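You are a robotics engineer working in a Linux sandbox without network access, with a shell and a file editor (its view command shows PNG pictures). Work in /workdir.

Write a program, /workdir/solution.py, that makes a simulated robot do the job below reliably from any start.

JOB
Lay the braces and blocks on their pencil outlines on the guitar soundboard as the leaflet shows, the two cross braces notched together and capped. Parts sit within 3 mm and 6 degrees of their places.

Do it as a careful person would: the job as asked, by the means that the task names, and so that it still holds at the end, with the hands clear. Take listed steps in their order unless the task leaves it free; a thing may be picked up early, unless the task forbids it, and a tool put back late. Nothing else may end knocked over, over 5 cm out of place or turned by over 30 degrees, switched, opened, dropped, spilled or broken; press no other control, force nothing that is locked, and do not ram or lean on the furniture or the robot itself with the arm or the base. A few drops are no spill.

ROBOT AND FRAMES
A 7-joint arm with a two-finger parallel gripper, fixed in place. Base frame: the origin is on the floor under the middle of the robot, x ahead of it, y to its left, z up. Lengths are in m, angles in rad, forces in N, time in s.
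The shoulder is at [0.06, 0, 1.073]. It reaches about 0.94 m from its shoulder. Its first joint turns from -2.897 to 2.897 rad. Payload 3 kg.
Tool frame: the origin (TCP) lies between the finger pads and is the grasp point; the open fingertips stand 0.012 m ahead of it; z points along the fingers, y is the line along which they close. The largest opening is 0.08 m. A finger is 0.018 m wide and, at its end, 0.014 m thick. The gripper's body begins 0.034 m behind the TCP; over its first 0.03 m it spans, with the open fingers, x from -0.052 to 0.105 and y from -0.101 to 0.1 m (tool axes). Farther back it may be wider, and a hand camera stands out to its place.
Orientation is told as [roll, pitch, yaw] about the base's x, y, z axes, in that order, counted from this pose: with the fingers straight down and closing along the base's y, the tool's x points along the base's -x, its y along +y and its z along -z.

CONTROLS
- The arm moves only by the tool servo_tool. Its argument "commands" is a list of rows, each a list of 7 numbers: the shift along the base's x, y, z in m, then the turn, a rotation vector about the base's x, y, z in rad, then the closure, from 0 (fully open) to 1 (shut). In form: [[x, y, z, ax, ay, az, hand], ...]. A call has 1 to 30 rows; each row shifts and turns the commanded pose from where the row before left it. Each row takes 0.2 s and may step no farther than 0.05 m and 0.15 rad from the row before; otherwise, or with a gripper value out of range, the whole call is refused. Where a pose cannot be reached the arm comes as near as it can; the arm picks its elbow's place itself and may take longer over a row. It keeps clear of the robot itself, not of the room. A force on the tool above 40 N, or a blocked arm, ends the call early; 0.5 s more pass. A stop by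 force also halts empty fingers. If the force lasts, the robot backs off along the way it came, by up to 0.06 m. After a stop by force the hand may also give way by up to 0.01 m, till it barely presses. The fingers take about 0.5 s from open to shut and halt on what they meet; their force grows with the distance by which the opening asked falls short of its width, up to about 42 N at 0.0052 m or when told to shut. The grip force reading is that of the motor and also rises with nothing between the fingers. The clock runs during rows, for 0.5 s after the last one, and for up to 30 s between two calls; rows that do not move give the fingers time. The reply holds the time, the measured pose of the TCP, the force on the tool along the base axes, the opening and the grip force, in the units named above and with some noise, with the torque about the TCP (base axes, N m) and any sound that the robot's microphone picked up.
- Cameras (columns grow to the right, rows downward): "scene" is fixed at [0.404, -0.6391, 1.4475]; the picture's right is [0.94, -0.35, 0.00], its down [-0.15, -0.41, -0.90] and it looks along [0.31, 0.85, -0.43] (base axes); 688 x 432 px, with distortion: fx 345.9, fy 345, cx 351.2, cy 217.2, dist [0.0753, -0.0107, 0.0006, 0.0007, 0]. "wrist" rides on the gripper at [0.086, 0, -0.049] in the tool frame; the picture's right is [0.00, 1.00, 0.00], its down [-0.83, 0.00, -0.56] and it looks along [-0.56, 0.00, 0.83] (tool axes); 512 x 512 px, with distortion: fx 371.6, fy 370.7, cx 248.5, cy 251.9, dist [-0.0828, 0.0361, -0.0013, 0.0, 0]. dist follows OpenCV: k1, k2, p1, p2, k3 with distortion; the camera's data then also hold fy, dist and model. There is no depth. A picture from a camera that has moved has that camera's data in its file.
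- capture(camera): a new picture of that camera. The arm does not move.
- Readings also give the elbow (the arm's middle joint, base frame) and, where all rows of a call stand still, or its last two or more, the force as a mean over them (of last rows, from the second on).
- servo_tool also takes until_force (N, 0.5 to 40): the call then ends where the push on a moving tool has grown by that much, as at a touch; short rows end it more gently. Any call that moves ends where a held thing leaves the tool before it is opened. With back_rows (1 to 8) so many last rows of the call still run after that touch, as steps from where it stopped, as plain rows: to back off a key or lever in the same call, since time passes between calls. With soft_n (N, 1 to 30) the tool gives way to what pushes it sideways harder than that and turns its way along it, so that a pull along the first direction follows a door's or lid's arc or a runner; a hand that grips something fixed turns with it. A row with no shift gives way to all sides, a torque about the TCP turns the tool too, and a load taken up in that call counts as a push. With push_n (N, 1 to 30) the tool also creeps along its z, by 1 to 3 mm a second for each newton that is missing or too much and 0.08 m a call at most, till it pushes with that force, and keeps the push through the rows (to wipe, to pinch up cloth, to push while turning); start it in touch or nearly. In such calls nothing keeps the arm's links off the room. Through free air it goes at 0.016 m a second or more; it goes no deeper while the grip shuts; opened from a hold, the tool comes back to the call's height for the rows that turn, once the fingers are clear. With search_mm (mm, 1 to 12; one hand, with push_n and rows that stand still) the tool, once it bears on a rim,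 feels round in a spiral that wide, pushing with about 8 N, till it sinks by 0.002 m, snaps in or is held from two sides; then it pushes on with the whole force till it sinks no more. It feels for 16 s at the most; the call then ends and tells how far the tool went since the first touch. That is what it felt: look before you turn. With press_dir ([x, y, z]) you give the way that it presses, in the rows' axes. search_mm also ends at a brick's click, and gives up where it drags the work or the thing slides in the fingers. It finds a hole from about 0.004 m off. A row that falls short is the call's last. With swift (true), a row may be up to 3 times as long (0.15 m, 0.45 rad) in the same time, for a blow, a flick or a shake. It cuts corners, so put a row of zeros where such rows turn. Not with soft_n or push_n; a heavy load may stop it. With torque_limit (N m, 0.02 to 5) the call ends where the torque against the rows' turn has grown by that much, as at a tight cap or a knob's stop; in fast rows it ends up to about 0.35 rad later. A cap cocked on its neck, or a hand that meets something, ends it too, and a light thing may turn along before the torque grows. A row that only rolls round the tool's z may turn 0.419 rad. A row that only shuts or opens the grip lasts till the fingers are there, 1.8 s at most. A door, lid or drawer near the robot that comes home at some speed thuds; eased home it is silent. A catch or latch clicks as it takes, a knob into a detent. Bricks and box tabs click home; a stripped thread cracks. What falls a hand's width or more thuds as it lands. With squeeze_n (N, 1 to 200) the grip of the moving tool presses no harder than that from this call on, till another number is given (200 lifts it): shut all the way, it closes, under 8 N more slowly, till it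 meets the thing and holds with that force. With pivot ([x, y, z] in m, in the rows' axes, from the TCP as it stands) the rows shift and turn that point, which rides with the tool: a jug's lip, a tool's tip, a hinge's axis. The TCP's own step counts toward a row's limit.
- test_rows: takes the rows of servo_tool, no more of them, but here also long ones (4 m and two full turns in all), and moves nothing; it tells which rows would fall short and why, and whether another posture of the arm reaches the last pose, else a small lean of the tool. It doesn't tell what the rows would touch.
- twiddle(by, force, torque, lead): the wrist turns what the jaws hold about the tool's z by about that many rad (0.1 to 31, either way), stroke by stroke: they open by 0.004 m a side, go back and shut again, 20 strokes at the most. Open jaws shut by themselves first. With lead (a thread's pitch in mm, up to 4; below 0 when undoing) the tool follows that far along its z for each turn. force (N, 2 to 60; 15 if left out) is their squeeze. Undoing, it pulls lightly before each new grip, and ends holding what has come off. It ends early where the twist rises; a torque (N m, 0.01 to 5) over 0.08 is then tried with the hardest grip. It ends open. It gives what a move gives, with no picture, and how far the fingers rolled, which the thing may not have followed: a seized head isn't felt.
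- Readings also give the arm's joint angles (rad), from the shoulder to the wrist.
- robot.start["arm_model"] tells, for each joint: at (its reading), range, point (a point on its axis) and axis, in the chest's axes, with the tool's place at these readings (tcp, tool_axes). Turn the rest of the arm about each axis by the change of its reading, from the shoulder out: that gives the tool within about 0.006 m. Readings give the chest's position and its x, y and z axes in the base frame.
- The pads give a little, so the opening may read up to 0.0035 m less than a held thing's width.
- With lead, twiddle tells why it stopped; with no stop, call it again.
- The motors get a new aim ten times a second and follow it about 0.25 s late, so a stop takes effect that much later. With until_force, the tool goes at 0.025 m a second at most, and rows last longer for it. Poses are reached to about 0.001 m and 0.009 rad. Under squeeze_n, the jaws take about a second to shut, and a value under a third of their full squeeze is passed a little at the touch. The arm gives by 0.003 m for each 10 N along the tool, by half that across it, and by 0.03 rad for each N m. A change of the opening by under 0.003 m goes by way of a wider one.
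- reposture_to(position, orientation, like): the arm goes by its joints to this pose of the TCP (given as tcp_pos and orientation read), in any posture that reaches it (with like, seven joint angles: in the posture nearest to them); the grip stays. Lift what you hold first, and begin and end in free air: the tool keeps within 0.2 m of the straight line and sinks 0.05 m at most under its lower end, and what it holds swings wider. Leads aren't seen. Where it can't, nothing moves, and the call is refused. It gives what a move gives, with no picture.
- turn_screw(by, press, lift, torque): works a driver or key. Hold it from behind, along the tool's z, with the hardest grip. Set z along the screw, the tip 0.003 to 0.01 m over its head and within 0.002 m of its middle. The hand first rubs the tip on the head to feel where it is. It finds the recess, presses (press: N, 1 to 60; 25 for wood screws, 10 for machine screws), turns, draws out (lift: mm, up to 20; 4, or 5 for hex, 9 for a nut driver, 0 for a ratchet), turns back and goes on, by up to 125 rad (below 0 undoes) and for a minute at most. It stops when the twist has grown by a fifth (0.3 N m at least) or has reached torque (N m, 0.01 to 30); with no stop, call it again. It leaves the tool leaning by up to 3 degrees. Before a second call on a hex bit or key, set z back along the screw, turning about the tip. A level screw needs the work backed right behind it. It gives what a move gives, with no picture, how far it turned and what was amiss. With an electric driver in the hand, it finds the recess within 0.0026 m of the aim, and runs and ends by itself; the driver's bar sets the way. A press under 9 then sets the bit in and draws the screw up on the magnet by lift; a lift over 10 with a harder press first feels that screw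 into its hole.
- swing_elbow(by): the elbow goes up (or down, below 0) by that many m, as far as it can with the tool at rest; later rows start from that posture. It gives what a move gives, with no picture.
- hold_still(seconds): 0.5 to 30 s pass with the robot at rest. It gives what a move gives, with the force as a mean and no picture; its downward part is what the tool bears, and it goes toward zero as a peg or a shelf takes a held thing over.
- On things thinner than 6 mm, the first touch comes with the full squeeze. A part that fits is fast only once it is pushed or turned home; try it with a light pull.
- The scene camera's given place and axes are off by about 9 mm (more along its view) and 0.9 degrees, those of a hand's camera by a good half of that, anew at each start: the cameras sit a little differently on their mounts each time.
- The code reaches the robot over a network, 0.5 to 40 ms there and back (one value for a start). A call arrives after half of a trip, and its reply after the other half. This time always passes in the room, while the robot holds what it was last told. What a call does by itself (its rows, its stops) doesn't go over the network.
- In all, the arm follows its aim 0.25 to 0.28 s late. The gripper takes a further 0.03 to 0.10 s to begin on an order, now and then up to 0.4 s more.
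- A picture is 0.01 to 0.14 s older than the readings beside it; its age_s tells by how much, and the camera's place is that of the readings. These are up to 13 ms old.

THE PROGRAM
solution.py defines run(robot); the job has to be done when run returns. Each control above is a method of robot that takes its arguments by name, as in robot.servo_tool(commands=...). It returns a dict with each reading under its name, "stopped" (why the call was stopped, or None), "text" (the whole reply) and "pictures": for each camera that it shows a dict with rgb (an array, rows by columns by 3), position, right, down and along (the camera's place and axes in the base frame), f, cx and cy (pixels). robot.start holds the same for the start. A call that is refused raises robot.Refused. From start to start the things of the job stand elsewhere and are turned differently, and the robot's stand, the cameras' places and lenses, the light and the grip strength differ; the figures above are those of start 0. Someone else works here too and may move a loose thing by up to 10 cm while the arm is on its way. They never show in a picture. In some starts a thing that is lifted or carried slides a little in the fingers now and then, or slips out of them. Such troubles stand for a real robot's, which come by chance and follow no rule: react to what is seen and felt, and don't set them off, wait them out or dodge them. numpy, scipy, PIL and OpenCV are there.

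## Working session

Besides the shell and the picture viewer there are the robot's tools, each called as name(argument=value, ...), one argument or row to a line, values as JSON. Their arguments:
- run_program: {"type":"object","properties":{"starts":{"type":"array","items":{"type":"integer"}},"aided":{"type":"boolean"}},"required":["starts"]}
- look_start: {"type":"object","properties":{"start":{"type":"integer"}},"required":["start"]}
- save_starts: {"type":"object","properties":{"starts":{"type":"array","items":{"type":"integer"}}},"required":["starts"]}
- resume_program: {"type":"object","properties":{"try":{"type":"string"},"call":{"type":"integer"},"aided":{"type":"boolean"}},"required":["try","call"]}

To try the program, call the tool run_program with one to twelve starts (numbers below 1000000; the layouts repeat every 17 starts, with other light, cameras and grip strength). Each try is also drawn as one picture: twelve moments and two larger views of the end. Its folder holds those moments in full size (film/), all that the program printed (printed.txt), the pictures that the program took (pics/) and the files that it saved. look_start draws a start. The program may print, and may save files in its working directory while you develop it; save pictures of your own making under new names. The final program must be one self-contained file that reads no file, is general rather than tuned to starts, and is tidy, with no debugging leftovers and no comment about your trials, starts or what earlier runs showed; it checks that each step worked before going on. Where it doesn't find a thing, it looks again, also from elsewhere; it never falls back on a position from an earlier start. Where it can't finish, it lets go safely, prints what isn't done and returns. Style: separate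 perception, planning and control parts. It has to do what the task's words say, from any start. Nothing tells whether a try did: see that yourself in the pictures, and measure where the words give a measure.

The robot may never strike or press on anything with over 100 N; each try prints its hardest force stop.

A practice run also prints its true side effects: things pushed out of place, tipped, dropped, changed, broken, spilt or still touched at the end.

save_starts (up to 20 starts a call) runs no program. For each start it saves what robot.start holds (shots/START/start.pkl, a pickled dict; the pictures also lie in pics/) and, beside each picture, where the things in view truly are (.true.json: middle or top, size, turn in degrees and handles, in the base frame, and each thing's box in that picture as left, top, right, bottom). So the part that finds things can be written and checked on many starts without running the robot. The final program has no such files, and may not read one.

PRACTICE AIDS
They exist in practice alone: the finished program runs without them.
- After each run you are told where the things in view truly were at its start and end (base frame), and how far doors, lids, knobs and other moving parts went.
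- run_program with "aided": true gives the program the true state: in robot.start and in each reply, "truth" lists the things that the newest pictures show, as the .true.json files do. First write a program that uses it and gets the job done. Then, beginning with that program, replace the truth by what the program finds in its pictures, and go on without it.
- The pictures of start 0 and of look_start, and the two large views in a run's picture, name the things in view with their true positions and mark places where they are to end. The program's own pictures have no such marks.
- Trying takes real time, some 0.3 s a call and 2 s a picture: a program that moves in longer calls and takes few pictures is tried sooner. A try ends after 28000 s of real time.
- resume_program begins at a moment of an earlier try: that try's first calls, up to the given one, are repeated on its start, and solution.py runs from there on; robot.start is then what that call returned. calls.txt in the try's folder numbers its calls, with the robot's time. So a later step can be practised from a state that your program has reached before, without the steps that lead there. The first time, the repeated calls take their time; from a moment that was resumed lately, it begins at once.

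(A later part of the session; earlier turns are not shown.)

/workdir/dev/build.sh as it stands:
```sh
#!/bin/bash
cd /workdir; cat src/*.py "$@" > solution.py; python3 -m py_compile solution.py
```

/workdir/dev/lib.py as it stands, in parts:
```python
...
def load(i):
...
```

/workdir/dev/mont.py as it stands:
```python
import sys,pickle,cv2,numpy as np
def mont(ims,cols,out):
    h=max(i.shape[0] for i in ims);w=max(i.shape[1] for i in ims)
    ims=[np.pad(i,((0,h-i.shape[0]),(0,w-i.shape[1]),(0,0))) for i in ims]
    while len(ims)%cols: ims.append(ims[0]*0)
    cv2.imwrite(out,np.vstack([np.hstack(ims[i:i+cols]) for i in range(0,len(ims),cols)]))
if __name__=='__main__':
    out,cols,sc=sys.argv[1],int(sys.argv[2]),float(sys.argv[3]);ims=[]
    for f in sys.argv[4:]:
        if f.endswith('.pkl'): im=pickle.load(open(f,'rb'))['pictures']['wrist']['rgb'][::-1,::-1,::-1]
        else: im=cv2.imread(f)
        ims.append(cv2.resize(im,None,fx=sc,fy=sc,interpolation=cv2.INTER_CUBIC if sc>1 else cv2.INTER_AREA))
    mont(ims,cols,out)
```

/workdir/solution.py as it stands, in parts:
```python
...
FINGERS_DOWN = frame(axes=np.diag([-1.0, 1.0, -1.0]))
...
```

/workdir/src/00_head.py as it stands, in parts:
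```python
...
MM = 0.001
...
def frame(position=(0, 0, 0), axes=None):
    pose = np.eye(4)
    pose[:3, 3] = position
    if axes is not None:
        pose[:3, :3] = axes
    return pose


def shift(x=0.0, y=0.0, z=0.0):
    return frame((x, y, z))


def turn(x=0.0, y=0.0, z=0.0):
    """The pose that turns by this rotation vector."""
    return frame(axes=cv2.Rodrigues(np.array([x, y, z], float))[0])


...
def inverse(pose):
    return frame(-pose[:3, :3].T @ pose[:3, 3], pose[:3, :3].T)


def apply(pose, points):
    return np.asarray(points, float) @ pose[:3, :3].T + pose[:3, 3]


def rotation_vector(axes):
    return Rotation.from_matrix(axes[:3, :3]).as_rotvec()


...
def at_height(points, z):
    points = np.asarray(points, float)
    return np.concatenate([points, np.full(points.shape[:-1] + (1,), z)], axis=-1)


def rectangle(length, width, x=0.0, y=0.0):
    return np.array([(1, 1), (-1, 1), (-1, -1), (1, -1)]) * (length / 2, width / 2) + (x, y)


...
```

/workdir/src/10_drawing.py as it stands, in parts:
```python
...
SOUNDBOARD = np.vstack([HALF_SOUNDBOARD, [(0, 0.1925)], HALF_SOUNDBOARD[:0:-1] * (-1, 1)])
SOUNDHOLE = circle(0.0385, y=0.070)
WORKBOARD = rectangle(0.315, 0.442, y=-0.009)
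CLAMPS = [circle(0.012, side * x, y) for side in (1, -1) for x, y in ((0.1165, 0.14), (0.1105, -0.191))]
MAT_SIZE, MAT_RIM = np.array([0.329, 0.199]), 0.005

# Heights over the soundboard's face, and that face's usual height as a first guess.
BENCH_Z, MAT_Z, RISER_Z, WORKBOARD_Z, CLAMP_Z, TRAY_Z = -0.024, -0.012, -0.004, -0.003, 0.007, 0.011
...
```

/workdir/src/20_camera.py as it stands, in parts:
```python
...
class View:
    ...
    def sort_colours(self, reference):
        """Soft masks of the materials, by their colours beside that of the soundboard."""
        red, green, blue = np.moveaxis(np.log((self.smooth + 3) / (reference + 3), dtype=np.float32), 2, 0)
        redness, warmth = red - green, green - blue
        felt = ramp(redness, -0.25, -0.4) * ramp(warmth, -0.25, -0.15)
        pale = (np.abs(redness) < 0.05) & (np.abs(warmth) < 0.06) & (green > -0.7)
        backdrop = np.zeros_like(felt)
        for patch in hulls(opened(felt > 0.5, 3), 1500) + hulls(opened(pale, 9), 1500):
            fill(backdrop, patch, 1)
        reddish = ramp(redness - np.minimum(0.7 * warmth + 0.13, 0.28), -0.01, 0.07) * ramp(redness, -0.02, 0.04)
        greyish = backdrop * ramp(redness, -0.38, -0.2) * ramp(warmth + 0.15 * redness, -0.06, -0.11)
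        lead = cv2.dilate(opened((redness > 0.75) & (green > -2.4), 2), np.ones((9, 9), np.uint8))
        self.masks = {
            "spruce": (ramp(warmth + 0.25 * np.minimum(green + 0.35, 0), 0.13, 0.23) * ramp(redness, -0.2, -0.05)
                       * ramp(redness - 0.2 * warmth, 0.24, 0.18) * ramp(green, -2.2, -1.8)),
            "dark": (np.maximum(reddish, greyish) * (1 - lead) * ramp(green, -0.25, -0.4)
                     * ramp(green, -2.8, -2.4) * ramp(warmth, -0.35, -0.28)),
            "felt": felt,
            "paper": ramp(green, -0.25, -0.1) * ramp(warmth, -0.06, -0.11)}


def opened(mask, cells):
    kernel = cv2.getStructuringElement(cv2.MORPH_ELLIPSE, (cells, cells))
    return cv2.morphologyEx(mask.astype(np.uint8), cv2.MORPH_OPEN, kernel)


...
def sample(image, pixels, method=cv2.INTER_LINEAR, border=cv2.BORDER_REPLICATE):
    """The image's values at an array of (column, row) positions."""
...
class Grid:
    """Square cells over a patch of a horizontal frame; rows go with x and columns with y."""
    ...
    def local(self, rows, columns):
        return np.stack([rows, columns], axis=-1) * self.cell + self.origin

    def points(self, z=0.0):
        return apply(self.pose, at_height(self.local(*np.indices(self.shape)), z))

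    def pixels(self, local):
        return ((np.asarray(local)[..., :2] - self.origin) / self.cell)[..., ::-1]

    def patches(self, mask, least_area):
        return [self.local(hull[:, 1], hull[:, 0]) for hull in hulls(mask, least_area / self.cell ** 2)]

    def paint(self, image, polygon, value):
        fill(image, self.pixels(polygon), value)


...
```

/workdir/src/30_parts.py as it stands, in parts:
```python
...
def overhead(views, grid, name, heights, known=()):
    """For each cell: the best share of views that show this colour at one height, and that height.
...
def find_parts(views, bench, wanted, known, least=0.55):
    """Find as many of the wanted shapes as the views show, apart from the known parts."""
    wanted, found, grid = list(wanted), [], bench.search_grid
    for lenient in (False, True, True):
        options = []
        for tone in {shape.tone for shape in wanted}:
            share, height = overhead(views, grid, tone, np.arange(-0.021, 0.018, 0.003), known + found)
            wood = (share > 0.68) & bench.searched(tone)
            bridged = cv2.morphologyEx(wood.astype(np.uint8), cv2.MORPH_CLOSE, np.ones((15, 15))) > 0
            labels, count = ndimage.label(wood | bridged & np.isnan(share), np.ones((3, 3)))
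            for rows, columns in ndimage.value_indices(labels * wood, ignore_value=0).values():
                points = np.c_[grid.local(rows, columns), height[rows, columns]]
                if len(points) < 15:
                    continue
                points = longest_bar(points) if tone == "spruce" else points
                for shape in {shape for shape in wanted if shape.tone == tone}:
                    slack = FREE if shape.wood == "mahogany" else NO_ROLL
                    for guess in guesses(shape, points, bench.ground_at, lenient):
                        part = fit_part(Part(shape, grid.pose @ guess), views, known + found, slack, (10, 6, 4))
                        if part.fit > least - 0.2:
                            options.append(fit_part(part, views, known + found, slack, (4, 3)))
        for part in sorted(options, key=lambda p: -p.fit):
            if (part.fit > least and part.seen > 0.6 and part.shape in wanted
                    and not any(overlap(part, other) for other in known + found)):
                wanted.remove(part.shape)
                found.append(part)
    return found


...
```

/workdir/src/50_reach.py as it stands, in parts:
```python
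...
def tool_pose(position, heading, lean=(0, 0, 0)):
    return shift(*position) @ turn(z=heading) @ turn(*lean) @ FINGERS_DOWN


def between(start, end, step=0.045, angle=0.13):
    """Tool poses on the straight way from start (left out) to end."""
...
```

View /workdir/v/a.png

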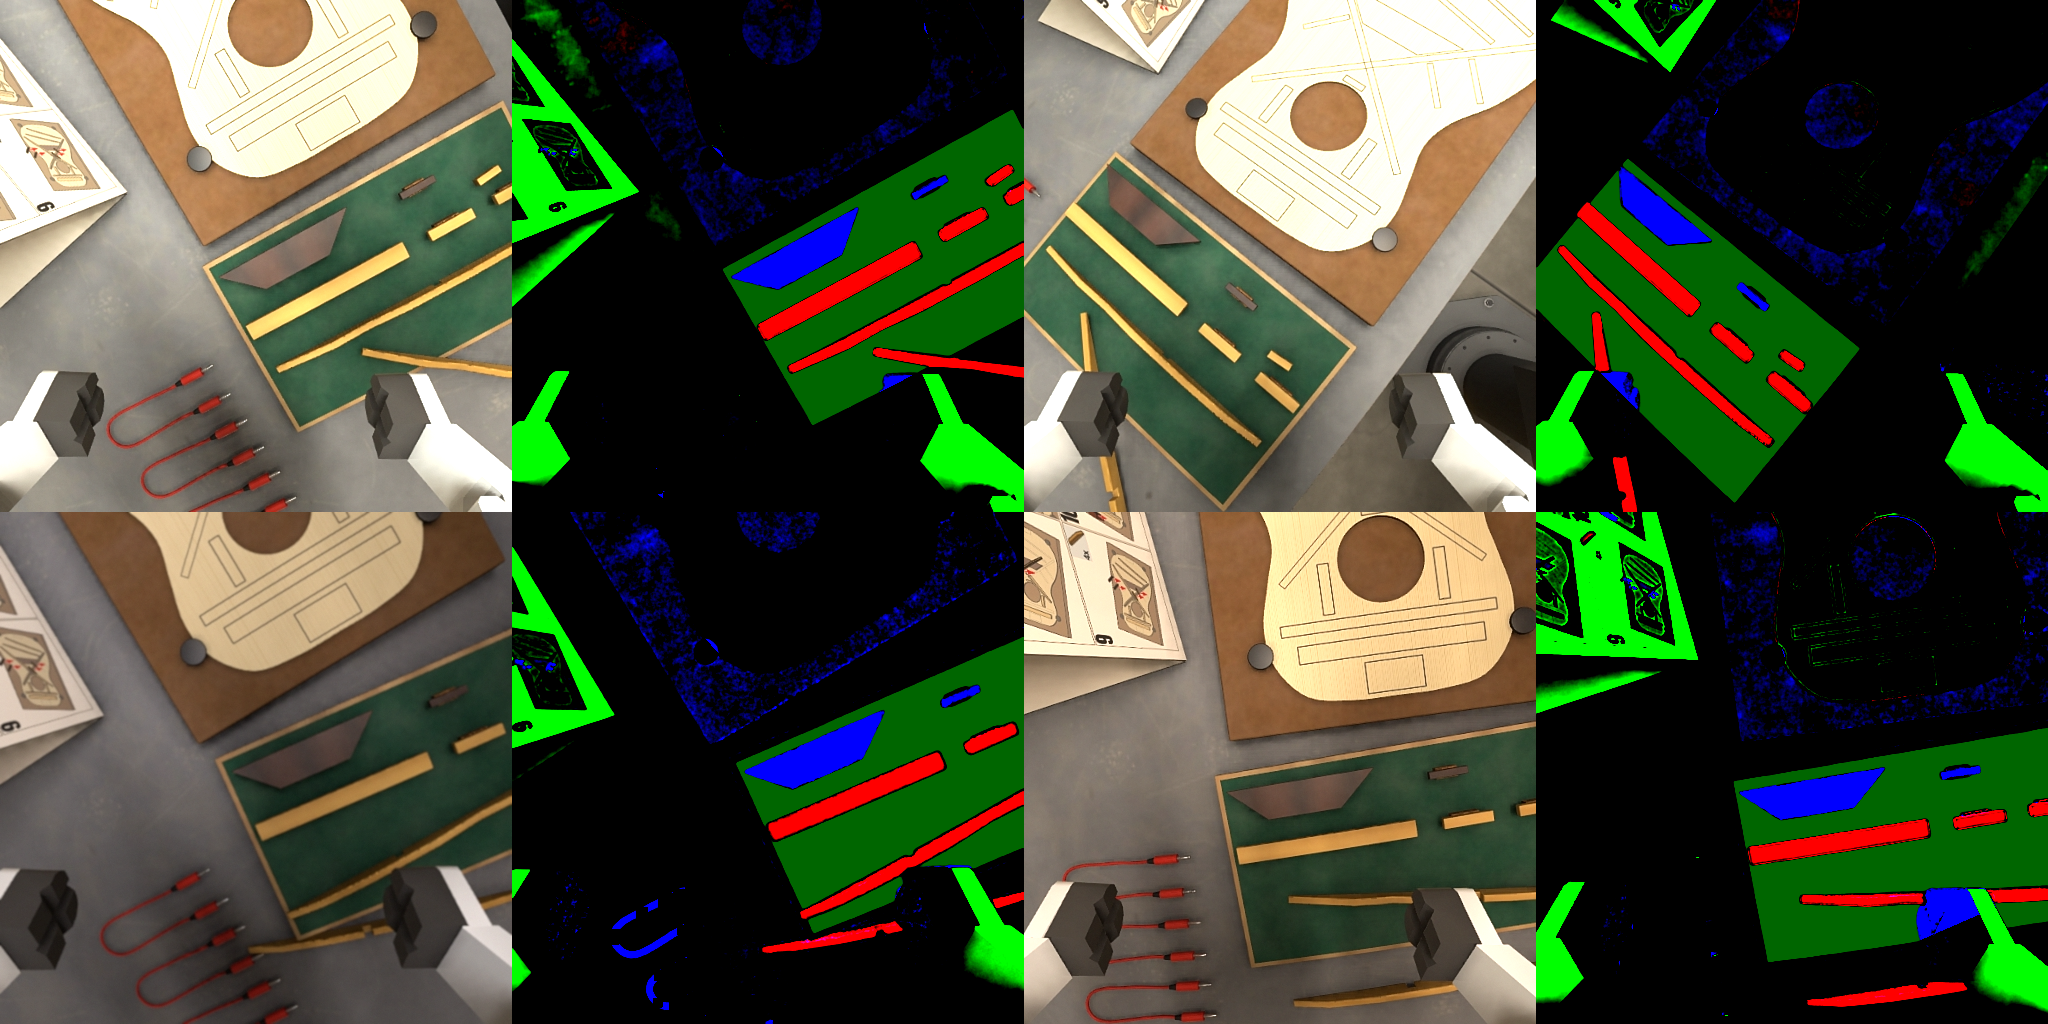

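View /workdir/v/b.png

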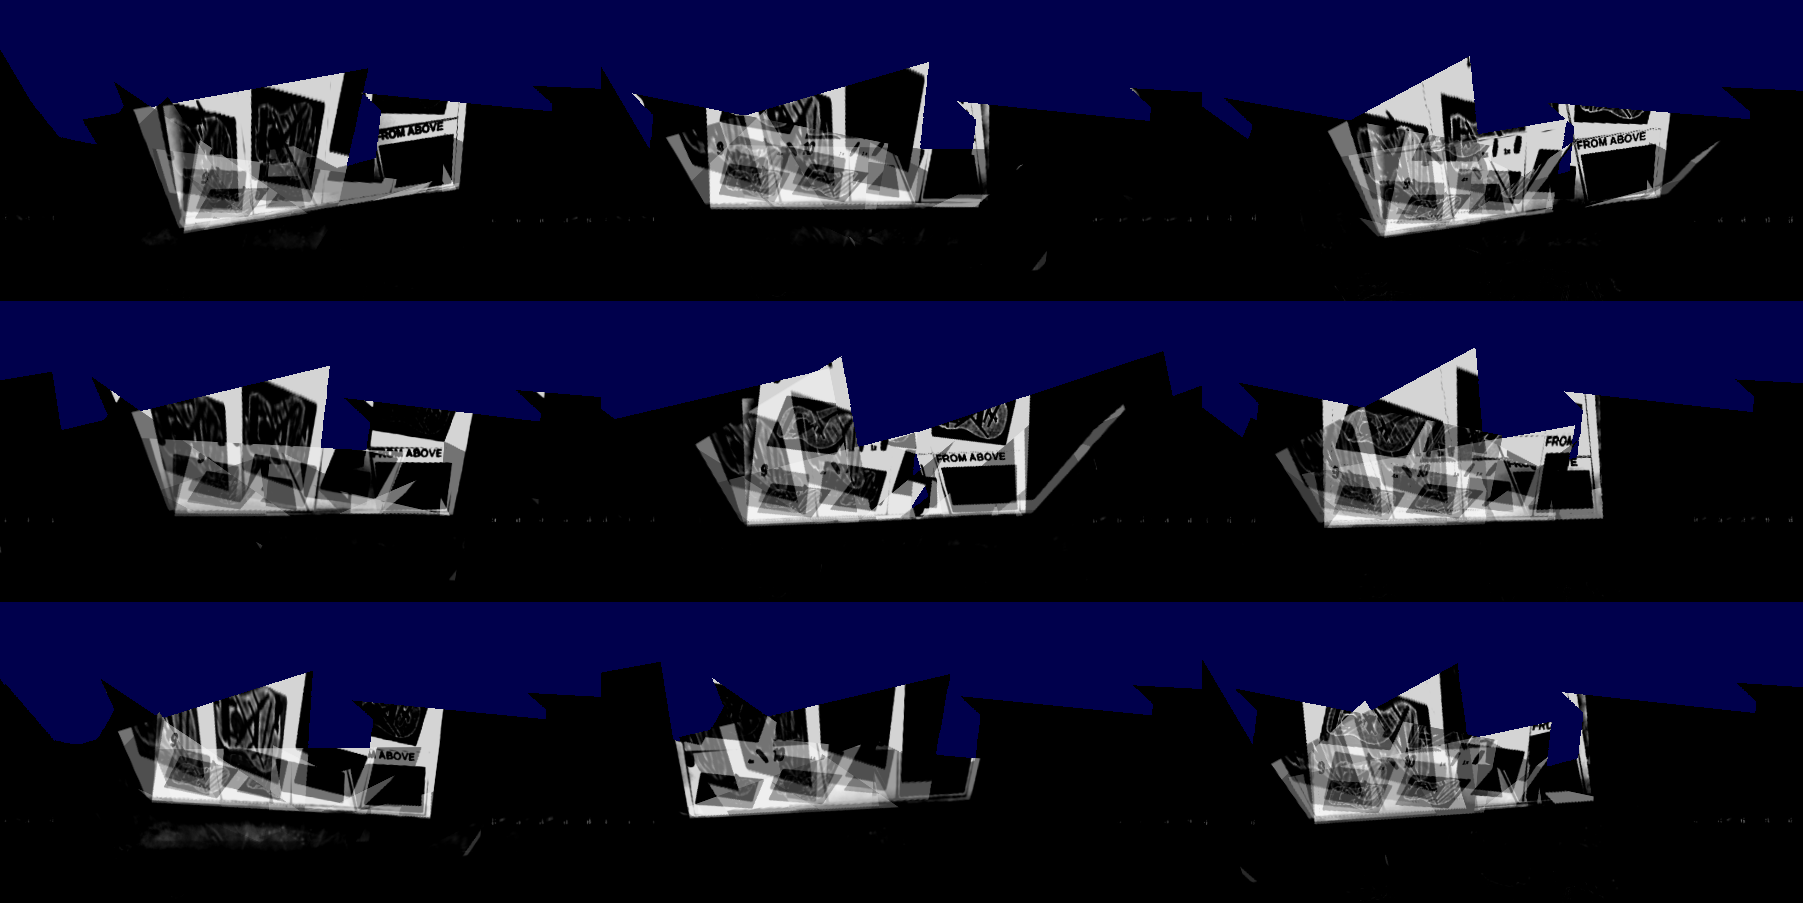

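```bash
cd /workdir; python3 - <<'E'
p='/workdir/src/20_camera.py'; s=open(p).read()
s=s.replace("redness > 0.75","redness > 0.68")
open(p,'w').write(s)
p='/workdir/src/10_drawing.py'; s=open(p).read()
s=s.replace("MAT_SIZE, MAT_RIM = np.array([0.329, 0.199]), 0.005\n","MAT_SIZE = np.array([0.329, 0.199])\nLEAFLET_WIDTH, LEAFLET_DEPTH, LEAFLET_HEIGHT, LEAFLET_SLOPE = 0.415, 0.3, 0.29, 1.8\n")
open(p,'w').write(s)
E
cat > src/40_bench.py <<'E'
# ======================================================================================
# Perception: the bench that the parts lie on
# ======================================================================================

def enclosing_box(points):
    """The level pose and size of the smallest rectangle round these points, long side along x."""
    centre, size, angle = cv2.minAreaRect(np.float32(points / MM))
    return (shift(*np.array(centre) * MM) @ turn(z=np.radians(angle + 90 * (size[1] > size[0]))),
            np.sort(size)[::-1] * MM)


def placed_outline(pose, polygon):
    return apply(pose, at_height(polygon, 0))[:, :2]


def find_leaflet(views, grid):
    """The middle of the leaflet's foot in the board frame, x toward its back; None if unseen."""
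    paper = np.nan_to_num(overhead(views, grid, "paper", [BENCH_Z])[0])
    best, foot = 0.25, None
    for angle in np.radians(np.arange(-40, 40.1, 1)):
        turned = Grid(turn(z=angle), (0.05, 0.45), (-0.6, 0.6), 0.003)
        image = sample(paper, grid.pixels(turned.points()), border=cv2.BORDER_CONSTANT)
        band = cv2.blur(image, (round(LEAFLET_WIDTH / turned.cell), 3))
        scores = band[4:] - band[:-4]
        row, column = np.unravel_index(scores.argmax(), scores.shape)
        if scores[row, column] > best:
            best, foot = scores[row, column], turned.pose @ shift(*turned.local(row + 2, column))
    return foot


class Bench:
    """Heights of all that stays put (mats, workboard, tray, leaflet), in the board frame."""

    def __init__(self, board, views=()):
        self.board = board
        self.grid = Grid(board, (-0.45, 0.6), (-0.9, 0.9), 0.001)
        self.search_grid = Grid(board, (-0.3, 0.42), (-0.78, 0.78), 0.0015)
        self.ground = np.full(self.grid.shape, BENCH_Z, np.float32)
        self.mats = []
        for polygon, z in [(WORKBOARD, WORKBOARD_Z), (SOUNDBOARD, 0), (SOUNDHOLE, WORKBOARD_Z),
                           *((clamp, CLAMP_Z) for clamp in CLAMPS)]:
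            self.grid.paint(self.ground, polygon, z)
        if views:
            self.add_mats(views)
            self.add_tray(views)
            self.add_leaflet(views)

    def add_mats(self, views):
        felt = overhead(views, self.search_grid, "felt", [MAT_Z])[0] > 0.5
        felt = cv2.morphologyEx(opened(felt, 5), cv2.MORPH_CLOSE, np.ones((19, 19)))
        self.mats = [enclosing_box(patch)[0] for patch in self.search_grid.patches(felt, 0.03)]
        for mat in self.mats:
            self.grid.paint(self.ground, placed_outline(mat, rectangle(*MAT_SIZE)), MAT_Z)

    def add_tray(self, views):
        yellow = overhead(views, self.search_grid, "spruce", [TRAY_Z - 0.003])[0] > 0.6
        for patch in self.search_grid.patches(opened(yellow, 25), 0.005):
            pose, size = enclosing_box(patch)
            self.grid.paint(self.ground, placed_outline(pose, rectangle(*size + 0.004)), TRAY_Z)

    def add_leaflet(self, views):
        self.leaflet = find_leaflet(views, self.search_grid)
        if self.leaflet is not None:
            for back in np.arange(-0.004, LEAFLET_HEIGHT / LEAFLET_SLOPE, 0.002):
                slab = rectangle(LEAFLET_DEPTH - back, LEAFLET_WIDTH + 0.02, x=(LEAFLET_DEPTH + back) / 2)
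                self.grid.paint(self.ground, placed_outline(self.leaflet, slab), BENCH_Z + LEAFLET_SLOPE * (back + 0.008))

    def add_riser(self, part):
        """Enter the block under a part that was found raised over a mat."""
        pose = inverse(self.board) @ part.pose
        if pose[2, 2] > 0.99 and abs(pose[2, 3] - RISER_Z) < 0.003 and self.ground_at(pose[:2, 3]) < MAT_Z + MM:
            self.grid.paint(self.ground, placed_outline(pose, part.shape.footprint * (0.58, 0.9)), RISER_Z)

    def ground_at(self, local):
        return sample(self.ground, self.grid.pixels(np.atleast_2d(local)), cv2.INTER_NEAREST).squeeze()

    def searched(self):
        """The cells of the search grid in which a part can lie."""
        cells = self.search_grid.local(*np.indices(self.search_grid.shape))
        return self.ground_at(cells) < TRAY_Z - MM
E
sed -i 's/bench.searched(tone)/bench.searched()/' src/30_parts.py
cat > dev/t.py <<'E'
exec(open('dev/lib.py').read())
for i in range(17):
    cal,views,tags,truth=load(i); t=time.time(); b=Bench(cal.board,views)
    print(i,b.leaflet[:2,3],np.degrees(rotation_vector(b.leaflet))[2].round(),[(m[:2,3].round(3),float(np.degrees(rotation_vector(m))[2].round(1))) for m in b.mats],round(time.time()-t,1))
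E
python3 dev/t.py; ls runs/007_start0/film | head -20
```

```text
0 [ 0.237 -0.081] 9.0 [(array([0.009, 0.333]), 178.6), (array([ 0.001, -0.353]), 180.0)] 2.2
1 [0.238 0.02 ] 2.0 [(array([0.002, 0.338]), 180.0), (array([ 0.   , -0.354]), 180.0)] 1.7
2 [0.242 0.039] 0.0 [(array([ 0.002, -0.352]), 180.0), (array([0.007, 0.336]), 179.6)] 2.1
3 [ 0.237 -0.039] 5.0 [(array([ 0.001, -0.352]), 0.0), (array([0.002, 0.337]), 180.0)] 2.2
4 [ 0.225 -0.077] 8.0 [(array([0.011, 0.338]), 2.1), (array([ 0.001, -0.353]), 180.0)] 2.2
5 [ 0.245 -0.006] 0.0 [(array([0.003, 0.337]), 180.0), (array([ 0.001, -0.353]), 180.0)] 2.2
6 [ 0.232 -0.07 ] -1.0 [(array([0.002, 0.352]), 173.0), (array([ 0.002, -0.352]), 180.0)] 1.9
7 [0.241 0.035] 2.0 [(array([ 0.001, -0.353]), 179.7), (array([0.002, 0.336]), 180.0)] 2.3
8 [ 0.222 -0.025] 2.0 [(array([0.023, 0.35 ]), 3.1), (array([ 0.002, -0.353]), 180.0)] 2.3
9 [ 0.215 -0.057] 0.0 [(array([-0.005,  0.333]), 179.5), (array([ 0.001, -0.352]), 180.0)] 2.3
10 [0.218 0.008] 2.0 [(array([-0.011,  0.341]), 0.5), (array([ 0.002, -0.352]), 180.0)] 2.7
11 [ 0.233 -0.004] -1.0 [(array([ 0.   , -0.353]), 180.0), (array([-0.015,  0.343]), 177.2)] 2.4
12 [ 0.241 -0.034] -3.0 [(array([-0.005,  0.351]), 177.7), (array([ 0.001, -0.352]), 180.0)] 2.4
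13 [ 0.219 -0.08 ] 6.0 [(array([0.02, 0.4 ]), 8.7), (array([ 0.003, -0.352]), 180.0)] 2.1
14 [0.241 0.065] 4.0 [(array([-0.014,  0.332]), 179.2), (array([ 0.002, -0.353]), 180.0)] 1.8
15 [ 0.241 -0.027] 10.0 [(array([0.022, 0.33 ]), 0.0), (array([ 0.002, -0.353]), 180.0)] 1.9
16 [0.235 0.028] 4.0 [(array([ 0.003, -0.353]), 0.3), (array([0.001, 0.338]), 180.0)] 1.9
00_0s.png
01_5s.png
02_5s.png
03_12s.png
04_17s.png
05_23s.png
06_23s.png
07_29s.png
08_36s.png
09_42s.png
10_42s.png
11_42s.png
```

```bash
cd /workdir; python3 dev/mont.py v/a.png 3 1 runs/008_start10/film/0[1-9]*.png; python3 -c "
import cv2;print(cv2.imread('v/a.png').shape)"
```

```text
(1200, 1920, 3)
```

View /workdir/v/a.png

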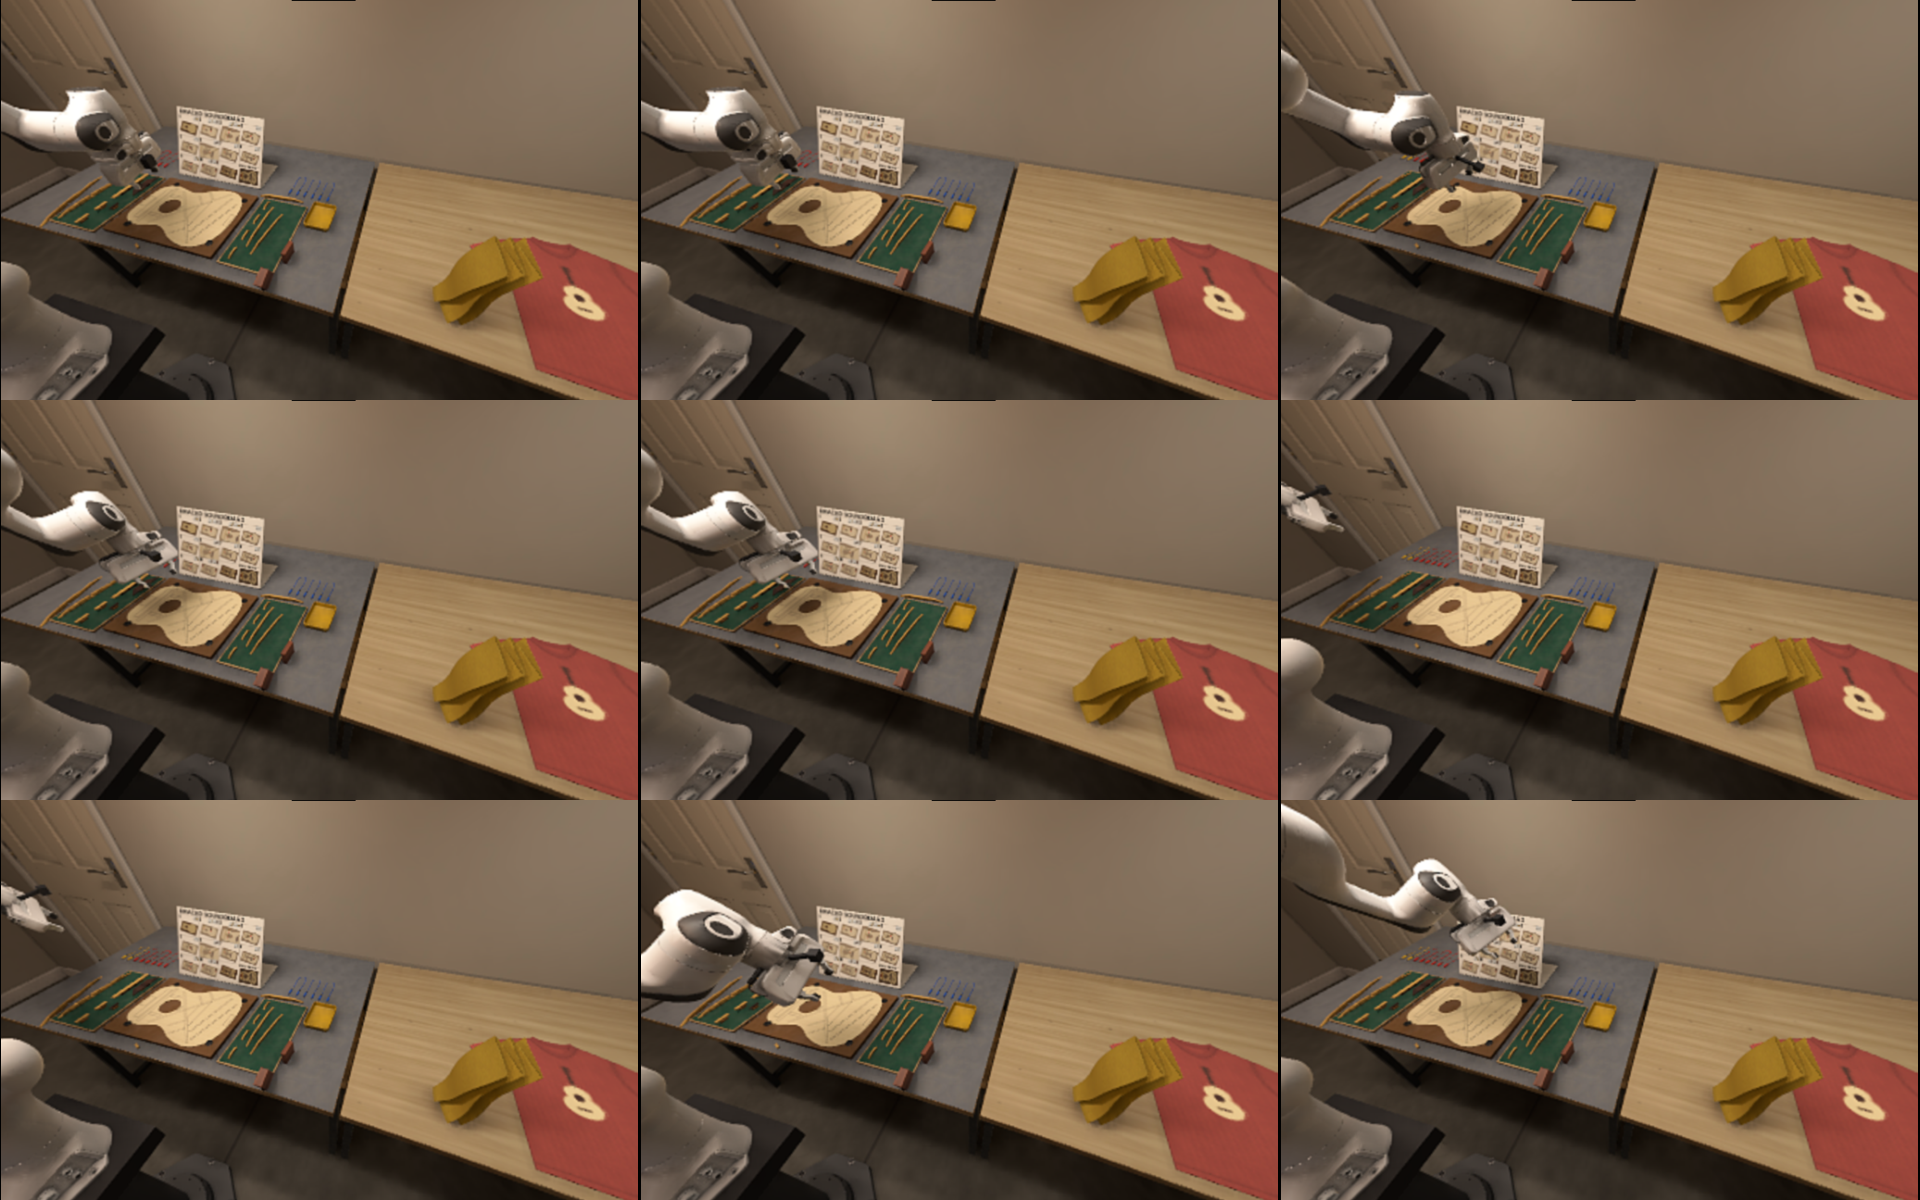

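```bash
cd /workdir; cat > dev/t_settle.py <<'E'
import pickle
def run(robot):
    R=[robot.start]
    def pose(): return frame(R[0]["tcp_pos"], Rotation.from_euler("xyz", R[0]["orientation"]).as_matrix()) @ FINGERS_DOWN
    def send(rows,**k): R[0]=robot.servo_tool(commands=[[float(x) for x in r]+[0.8] for r in rows],**k)
    def go(p,hold=1,**k):
        path=[pose()]+between(pose(),p); send([[*(b[:3,3]-a[:3,3]),*rotation_vector(b@inverse(a))] for a,b in zip(path,path[1:])]+[[0]*6]*hold,**k)
    def err(p): return np.r_[(pose()[:3,3]-p[:3,3])*1e3,np.degrees(rotation_vector(pose()@inverse(p)))].round(2)
    np.set_printoptions(suppress=True,linewidth=150)
    rng=np.random.default_rng(0)
    T=tool_pose((0.5,0.05,0.83),0.5)
    go(T);print('first',err(T))
    for i in range(3): send([[0]*6]*2);print('hold',err(T))
    print('steps of 0.2 mm in x, y, z')
    for ax in range(3):
        for i in range(10): send([np.eye(6)[ax]*0.0002]);print(ax,err(T),R[0]['joint angles'])
    for mode in range(3):
      print('mode',mode)
      for k in range(4):
        T=tool_pose((0.5+rng.uniform(-.1,.1),0.05+rng.uniform(-.1,.1),0.81),rng.uniform(-1,1))
        go(shift(z=.03)@T);go(T);print(' new',err(T))
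        for i in range(6):
            e=err(T)*[1e-3,1e-3,1e-3,.01745,.01745,.01745]
            if mode==0: send([-e,[0]*6])
            if mode==1: send([-e+[0,0,.004,0,0,0],[0]*6,[0,0,-.002,0,0,0],[0,0,-.002,0,0,0],[0]*6])
            if mode==2:
                d=np.array([.003,.003,.003,.02,.02,.02])
                send([-e+d,-1.7*d,1.15*d,-.72*d,.42*d,-.22*d,.07*d,[0]*6])
            print('    ',err(T))
E
dev/build.sh dev/t_settle.py
```

```text
(no output)
```

run_program(
  starts=[4],
)

```text
start 4: the program ran to its end; ended at 173 s after 130 calls; force stops 0; side effects: none; picture: runs/009_start4/film.png
truly, at the start (base frame, m): rosewood bridge plate middle [0.632, 0.362, 0.762], turned -88.0 degrees; wide flat brace middle [0.616, 0.407, 0.762], turned 2.0 degrees; soundhole strip middle [0.484, 0.402, 0.763], turned 2.0 degrees; soundhole strip middle [0.414, 0.399, 0.763], turned 2.0 degrees; short soundhole block middle [0.388, 0.538, 0.744], turned -178.0 degrees; lower cross brace middle [0.509, 0.475, 0.76], turned -5.0 degrees; upper cross brace middle [0.518, 0.574, 0.747], turned -177.0 degrees; rosewood lap cap middle [0.498, 0.356, 0.762], turned 2.0 degrees; thick upper bar middle [0.592, -0.337, 0.76], turned 0.0 degrees; long tone bar middle [0.592, -0.295, 0.758], turned 0.0 degrees; long tone bar middle [0.592, -0.253, 0.758], turned 0.0 degrees; neck block middle [0.396, -0.303, 0.78], turned 61.0 degrees; tail block middle [0.74, -0.229, 0.768], turned -90.0 degrees; finger brace middle [0.657, -0.199, 0.757], turned 0.0 degrees; finger brace middle [0.577, -0.199, 0.757], turned 0.0 degrees; finger brace middle [0.497, -0.199, 0.757], turned 0.0 degrees
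truly, at the end (base frame, m): rosewood bridge plate middle [0.632, 0.362, 0.762], turned -88.0 degrees; wide flat brace middle [0.616, 0.407, 0.762], turned 2.0 degrees; soundhole strip middle [0.484, 0.402, 0.763], turned 2.0 degrees; soundhole strip middle [0.414, 0.399, 0.763], turned 2.0 degrees; short soundhole block middle [0.388, 0.538, 0.744], turned -178.0 degrees; lower cross brace middle [0.509, 0.475, 0.76], turned -5.0 degrees; upper cross brace middle [0.518, 0.574, 0.747], turned -177.0 degrees; rosewood lap cap middle [0.498, 0.356, 0.762], turned 2.0 degrees; thick upper bar middle [0.592, -0.337, 0.76], turned 0.0 degrees; long tone bar middle [0.592, -0.295, 0.758], turned 0.0 degrees; long tone bar middle [0.592, -0.253, 0.758], turned 0.0 degrees; neck block middle [0.396, -0.303, 0.78], turned 61.0 degrees; finger brace middle [0.657, -0.199, 0.757], turned 0.0 degrees; finger brace middle [0.577, -0.199, 0.757], turned 0.0 degrees; finger brace middle [0.497, -0.199, 0.757], turned 0.0 degrees; finger brace middle [0.417, -0.199, 0.757], turned 0.0 degrees
09]
     [-0.31  0.03  0.   -0.13 -0.22  0.09]
     [ 0.49 -0.67 -0.2  -0.13 -0.22  0.09]
mode 1
 new [-0.28 -0.12  0.2   0.1   0.05  0.15]
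     [-0.38 -0.22 -0.4   0.1   0.05 -0.3 ]
     [ 0.32  0.58  0.3  -0.28 -0.33  0.21]
     [-0.68 -0.22 -0.3   0.1   0.05  0.15]
     [ 0.32 -0.72 -0.2   0.1   0.05 -0.3 ]
     [0.12 0.58 0.   0.1  0.05 0.21]
     [ 0.52  0.78  0.7  -0.23  0.21 -0.19]
 new [ 2.17 -0.64 -0.3   0.09  0.3   0.46]
     [ 0.57  0.06 -0.3  -0.22 -0.13 -0.17]
     [-0.93  0.86 -0.5   0.09  0.29 -0.17]
     [-0.23  0.16 -0.4   0.07 -0.17  0.18]
     [-0.13  0.16  1.4   0.07 -0.17  0.18]
     [ 0.27  0.26  0.   -0.18  0.1  -0.4 ]
     [-0.13  0.16  0.1   0.13 -0.22  0.12]
 new [-0.24 -0.04 -0.8  -0.03 -0.16  0.31]
     [-0.24  0.06  0.3  -0.03 -0.16 -0.15]
     [ 0.46 -0.14  0.3  -0.03 -0.16 -0.15]
     [ 0.16 -0.04  0.1  -0.17  0.52  0.37]
     [ 0.36 -0.04  0.4   0.28  0.2  -0.15]
     [-0.24 -0.84  0.    0.09 -0.22 -0.27]
     [-0.64  0.86 -0.4   0.01 -0.21  0.25]
 new [-1.26  0.28  1.5   0.15  0.29  0.04]
     [ 0.54 -0.02 -0.3  -0.24 -0.19  0.04]
     [ 0.24 -0.12 -0.1   0.19  0.18  0.04]
     [ 0.74 -0.62  0.3  -0.24 -0.19  0.04]
     [-0.16 -0.02 -1.2   0.19  0.18 -0.48]
     [ 0.34  0.18  0.2  -0.13 -0.16  0.32]
     [-0.76  0.88  1.    0.19  0.18 -0.14]
mode 2
 new [-0.78  0.26 -0.4   0.1  -0.06  0.03]
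     [ 1.02  0.46  0.4   0.03 -0.16 -0.08]
     [-0.28  0.06  0.1  -0.22  0.08 -0.08]
     [-0.08 -0.14  0.1   0.21  0.    0.26]
     [-0.08  0.06 -0.3  -0.24 -0.05 -0.31]
     [ 0.12 -0.34  0.    0.16  0.03  0.32]
     [-0.08 -0.34  0.5  -0.13 -0.19 -0.31]
 new [ 0.03  0.69  0.8  -0.03  0.11 -0.22]
     [-0.27  0.19  0.8   0.22 -0.11  0.18]
     [ 0.53 -1.01 -0.4  -0.16 -0.05  0.06]
     [-0.07  0.49 -0.3   0.15  0.29 -0.17]
     [-0.07 -0.11  0.5   0.03 -0.11 -0.05]
     [-1.07 -0.61 -0.7  -0.08 -0.14 -0.05]
     [ 0.43  0.69  0.1  -0.04 -0.25 -0.05]
 new [ 0.21  0.12 -1.    0.04  0.04  0.22]
     [ 0.01 -0.28  0.3   0.21 -0.19 -0.13]
     [-0.29 -0.48 -0.1  -0.14  0.28 -0.07]
     [ 0.71  0.22 -0.3  -0.02 -0.37 -0.01]
     [-1.39  0.32  0.    0.02  0.37 -0.13]
     [ 0.51  0.32 -0.7   0.01 -0.24  0.33]
     [ 0.11 -0.18  0.5   0.11  0.29 -0.18]
 new [ 0.3   1.33 -1.   -0.04  0.2   0.03]
     [-0.3  -1.07  1.4  -0.04  0.2   0.03]
     [ 0.   -0.37 -0.2  -0.04 -0.41 -0.08]
     [ 0.1  -0.27 -0.3   0.21  0.22  0.03]
     [-1.    1.03 -0.7   0.    0.    0.14]
     [-0.3  -1.67 -0.5  -0.21  0.09 -0.26]
     [0.4  0.83 0.   0.15 0.06 0.14]
```

```bash
cd /workdir; cat $(ls -d runs/* | tail -1)/printed.txt | head -80
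```

```text
first [ 1.9  -0.7  -0.8  -0.07 -0.11  0.17]
hold [ 1.9  -0.5  -0.8  -0.09 -0.31  0.06]
hold [ 1.9  -0.5  -0.8  -0.09 -0.31  0.06]
hold [ 1.9  -0.6  -0.8  -0.09 -0.31  0.06]
steps of 0.2 mm in x, y, z
0 [ 1.9  -0.6  -0.8  -0.09 -0.31  0.06] [0.147, 0.201, -0.031, 2.581, 0.014, 0.354, -0.4]
0 [ 0.5  -0.7  -0.9  -0.07 -0.23  0.17] [0.147, 0.197, -0.031, 2.587, 0.014, 0.353, -0.4]
0 [ 0.6  -0.7  -0.8  -0.07 -0.23  0.06] [0.147, 0.197, -0.031, 2.587, 0.014, 0.353, -0.4]
0 [ 0.7  -0.6  -0.8  -0.07 -0.23  0.06] [0.147, 0.197, -0.031, 2.587, 0.014, 0.353, -0.4]
0 [ 1.3   0.1  -1.1  -0.04 -0.28  0.11] [0.147, 0.199, -0.031, 2.585, 0.014, 0.354, -0.398]
0 [ 1.1   0.1   0.2  -0.09 -0.31  0.06] [0.147, 0.195, -0.031, 2.585, 0.014, 0.356, -0.398]
0 [ 1.2   0.1   0.1  -0.09 -0.31  0.06] [0.147, 0.195, -0.031, 2.585, 0.014, 0.356, -0.398]
0 [ 1.2   0.1   0.1  -0.09 -0.31  0.06] [0.147, 0.195, -0.031, 2.585, 0.014, 0.356, -0.398]
0 [ 1.2   0.1   0.2  -0.09 -0.31  0.06] [0.147, 0.195, -0.031, 2.585, 0.014, 0.356, -0.398]
0 [ 1.2   0.1   0.2  -0.09 -0.31  0.06] [0.147, 0.195, -0.031, 2.585, 0.014, 0.356, -0.398]
1 [ 1.2   0.1   0.2  -0.09 -0.31  0.06] [0.147, 0.195, -0.031, 2.585, 0.014, 0.356, -0.398]
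1 [ 2.    1.    0.   -0.04 -0.28  0.17] [0.148, 0.197, -0.031, 2.583, 0.014, 0.358, -0.396]
1 [ 1.9   0.9   0.   -0.07 -0.23  0.06] [0.148, 0.197, -0.031, 2.583, 0.014, 0.358, -0.396]
1 [ 1.9   0.9   0.   -0.07 -0.23  0.06] [0.148, 0.197, -0.031, 2.583, 0.014, 0.358, -0.396]
1 [ 1.9   0.9   0.   -0.07 -0.23  0.06] [0.148, 0.197, -0.031, 2.583, 0.014, 0.358, -0.396]
1 [ 1.9   0.9   0.   -0.07 -0.23  0.06] [0.148, 0.197, -0.031, 2.583, 0.014, 0.358, -0.396]
1 [ 1.    1.6  -0.1  -0.07 -0.23  0.17] [0.15, 0.195, -0.03, 2.585, 0.012, 0.356, -0.394]
1 [ 1.1   1.5   0.   -0.07 -0.23  0.06] [0.15, 0.195, -0.03, 2.585, 0.014, 0.356, -0.394]
1 [ 1.8   2.3  -0.2  -0.07 -0.23  0.11] [0.15, 0.197, -0.03, 2.583, 0.012, 0.358, -0.393]
1 [ 1.8   2.2  -0.2  -0.07 -0.23  0.06] [0.15, 0.197, -0.03, 2.583, 0.012, 0.358, -0.393]
2 [ 1.8   2.2  -0.2  -0.09 -0.31  0.17] [0.15, 0.197, -0.03, 2.583, 0.012, 0.358, -0.393]
2 [ 1.8   2.2  -0.2  -0.04 -0.28  0.06] [0.15, 0.197, -0.03, 2.583, 0.012, 0.358, -0.393]
2 [ 1.8   2.2  -0.2  -0.04 -0.28  0.06] [0.15, 0.197, -0.03, 2.583, 0.012, 0.358, -0.393]
2 [ 1.8   2.2  -0.2  -0.04 -0.28  0.06] [0.15, 0.197, -0.03, 2.583, 0.012, 0.358, -0.393]
2 [ 1.8   2.2  -0.2  -0.04 -0.28  0.06] [0.15, 0.197, -0.03, 2.583, 0.012, 0.358, -0.393]
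2 [ 1.8   2.2  -0.2  -0.04 -0.28  0.06] [0.15, 0.197, -0.03, 2.583, 0.012, 0.358, -0.393]
2 [ 0.8   2.9   1.   -0.09 -0.31  0.17] [0.152, 0.194, -0.03, 2.585, 0.012, 0.36, -0.391]
2 [ 1.    2.9   1.   -0.07 -0.23  0.06] [0.152, 0.194, -0.03, 2.585, 0.012, 0.36, -0.391]
2 [ 1.    2.9   1.   -0.07 -0.23  0.06] [0.152, 0.194, -0.03, 2.585, 0.012, 0.36, -0.391]
2 [ 1.7   2.4   1.9  -0.07 -0.23  0.06] [0.15, 0.192, -0.03, 2.583, 0.012, 0.363, -0.393]
mode 0
 new [ 0.21  0.34 -0.2  -0.05  0.25 -0.4 ]
     [ 0.01  0.14  0.8   0.36 -0.09  0.12]
     [ 0.01  0.14 -0.3  -0.41 -0.31  0.06]
     [ 0.01  0.04 -0.3  -0.1   0.14  0.06]
     [ 0.01  0.04 -0.3  -0.1   0.14  0.06]
     [ 0.01 -0.26  0.5   0.27 -0.16  0.12]
     [ 0.01 -0.36  0.    0.09  0.07 -0.28]
 new [0.39 0.75 0.1  0.08 0.08 0.09]
     [-0.31 -0.05 -0.1   0.    0.    0.09]
     [ 0.59 -0.75  0.    0.08  0.08  0.09]
     [-0.41  0.25 -1.1   0.08  0.08 -0.43]
     [-0.31  0.55  0.7  -0.27 -0.46  0.08]
     [ 0.49 -0.45  0.7   0.08  0.08  0.09]
     [-0.41  0.25 -0.4   0.    0.    0.09]
 new [-0.43 -0.1   0.6  -0.27 -0.25 -0.01]
     [-0.13  0.1  -0.4  -0.01  0.11 -0.01]
     [-0.13  0.1  -0.3  -0.01  0.11 -0.01]
     [ 0.97  0.2  -0.4   0.42 -0.19 -0.01]
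     [ 0.37 -0.5   0.7  -0.26 -0.31 -0.02]
     [-0.33  0.2  -0.3  -0.    0.06 -0.01]
     [-0.33  0.2  -0.3   0.11  0.07 -0.01]
 new [-0.51 -0.97  0.7  -0.08 -0.19  0.09]
     [ 0.49  0.33 -0.4  -0.08 -0.19  0.09]
     [-0.41 -0.47  0.7   0.18  0.25 -0.43]
     [ 0.49  0.73 -0.1  -0.13 -0.22  0.09]
     [-0.21  0.03  0.    0.18  0.25  0.09]
     [-0.31  0.03  0.   -0.13 -0.22  0.09]
     [ 0.49 -0.67 -0.2  -0.13 -0.22  0.09]
mode 1
 new [-0.28 -0.12  0.2   0.1   0.05  0.15]
     [-0.38 -0.22 -0.4   0.1   0.05 -0.3 ]
     [ 0.32  0.58  0.3  -0.28 -0.33  0.21]
     [-0.68 -0.22 -0.3   0.1   0.05  0.15]
     [ 0.32 -0.72 -0.2   0.1   0.05 -0.3 ]
     [0.12 0.58 0.   0.1  0.05 0.21]
     [ 0.52  0.78  0.7  -0.23  0.21 -0.19]
 new [ 2.17 -0.64 -0.3   0.09  0.3   0.46]
     [ 0.57  0.06 -0.3  -0.22 -0.13 -0.17]
     [-0.93  0.86 -0.5   0.09  0.29 -0.17]
     [-0.23  0.16 -0.4   0.07 -0.17  0.18]
     [-0.13  0.16  1.4   0.07 -0.17  0.18]
     [ 0.27  0.26  0.   -0.18  0.1  -0.4 ]
     [-0.13  0.16  0.1   0.13 -0.22  0.12]
 new [-0.24 -0.04 -0.8  -0.03 -0.16  0.31]
```

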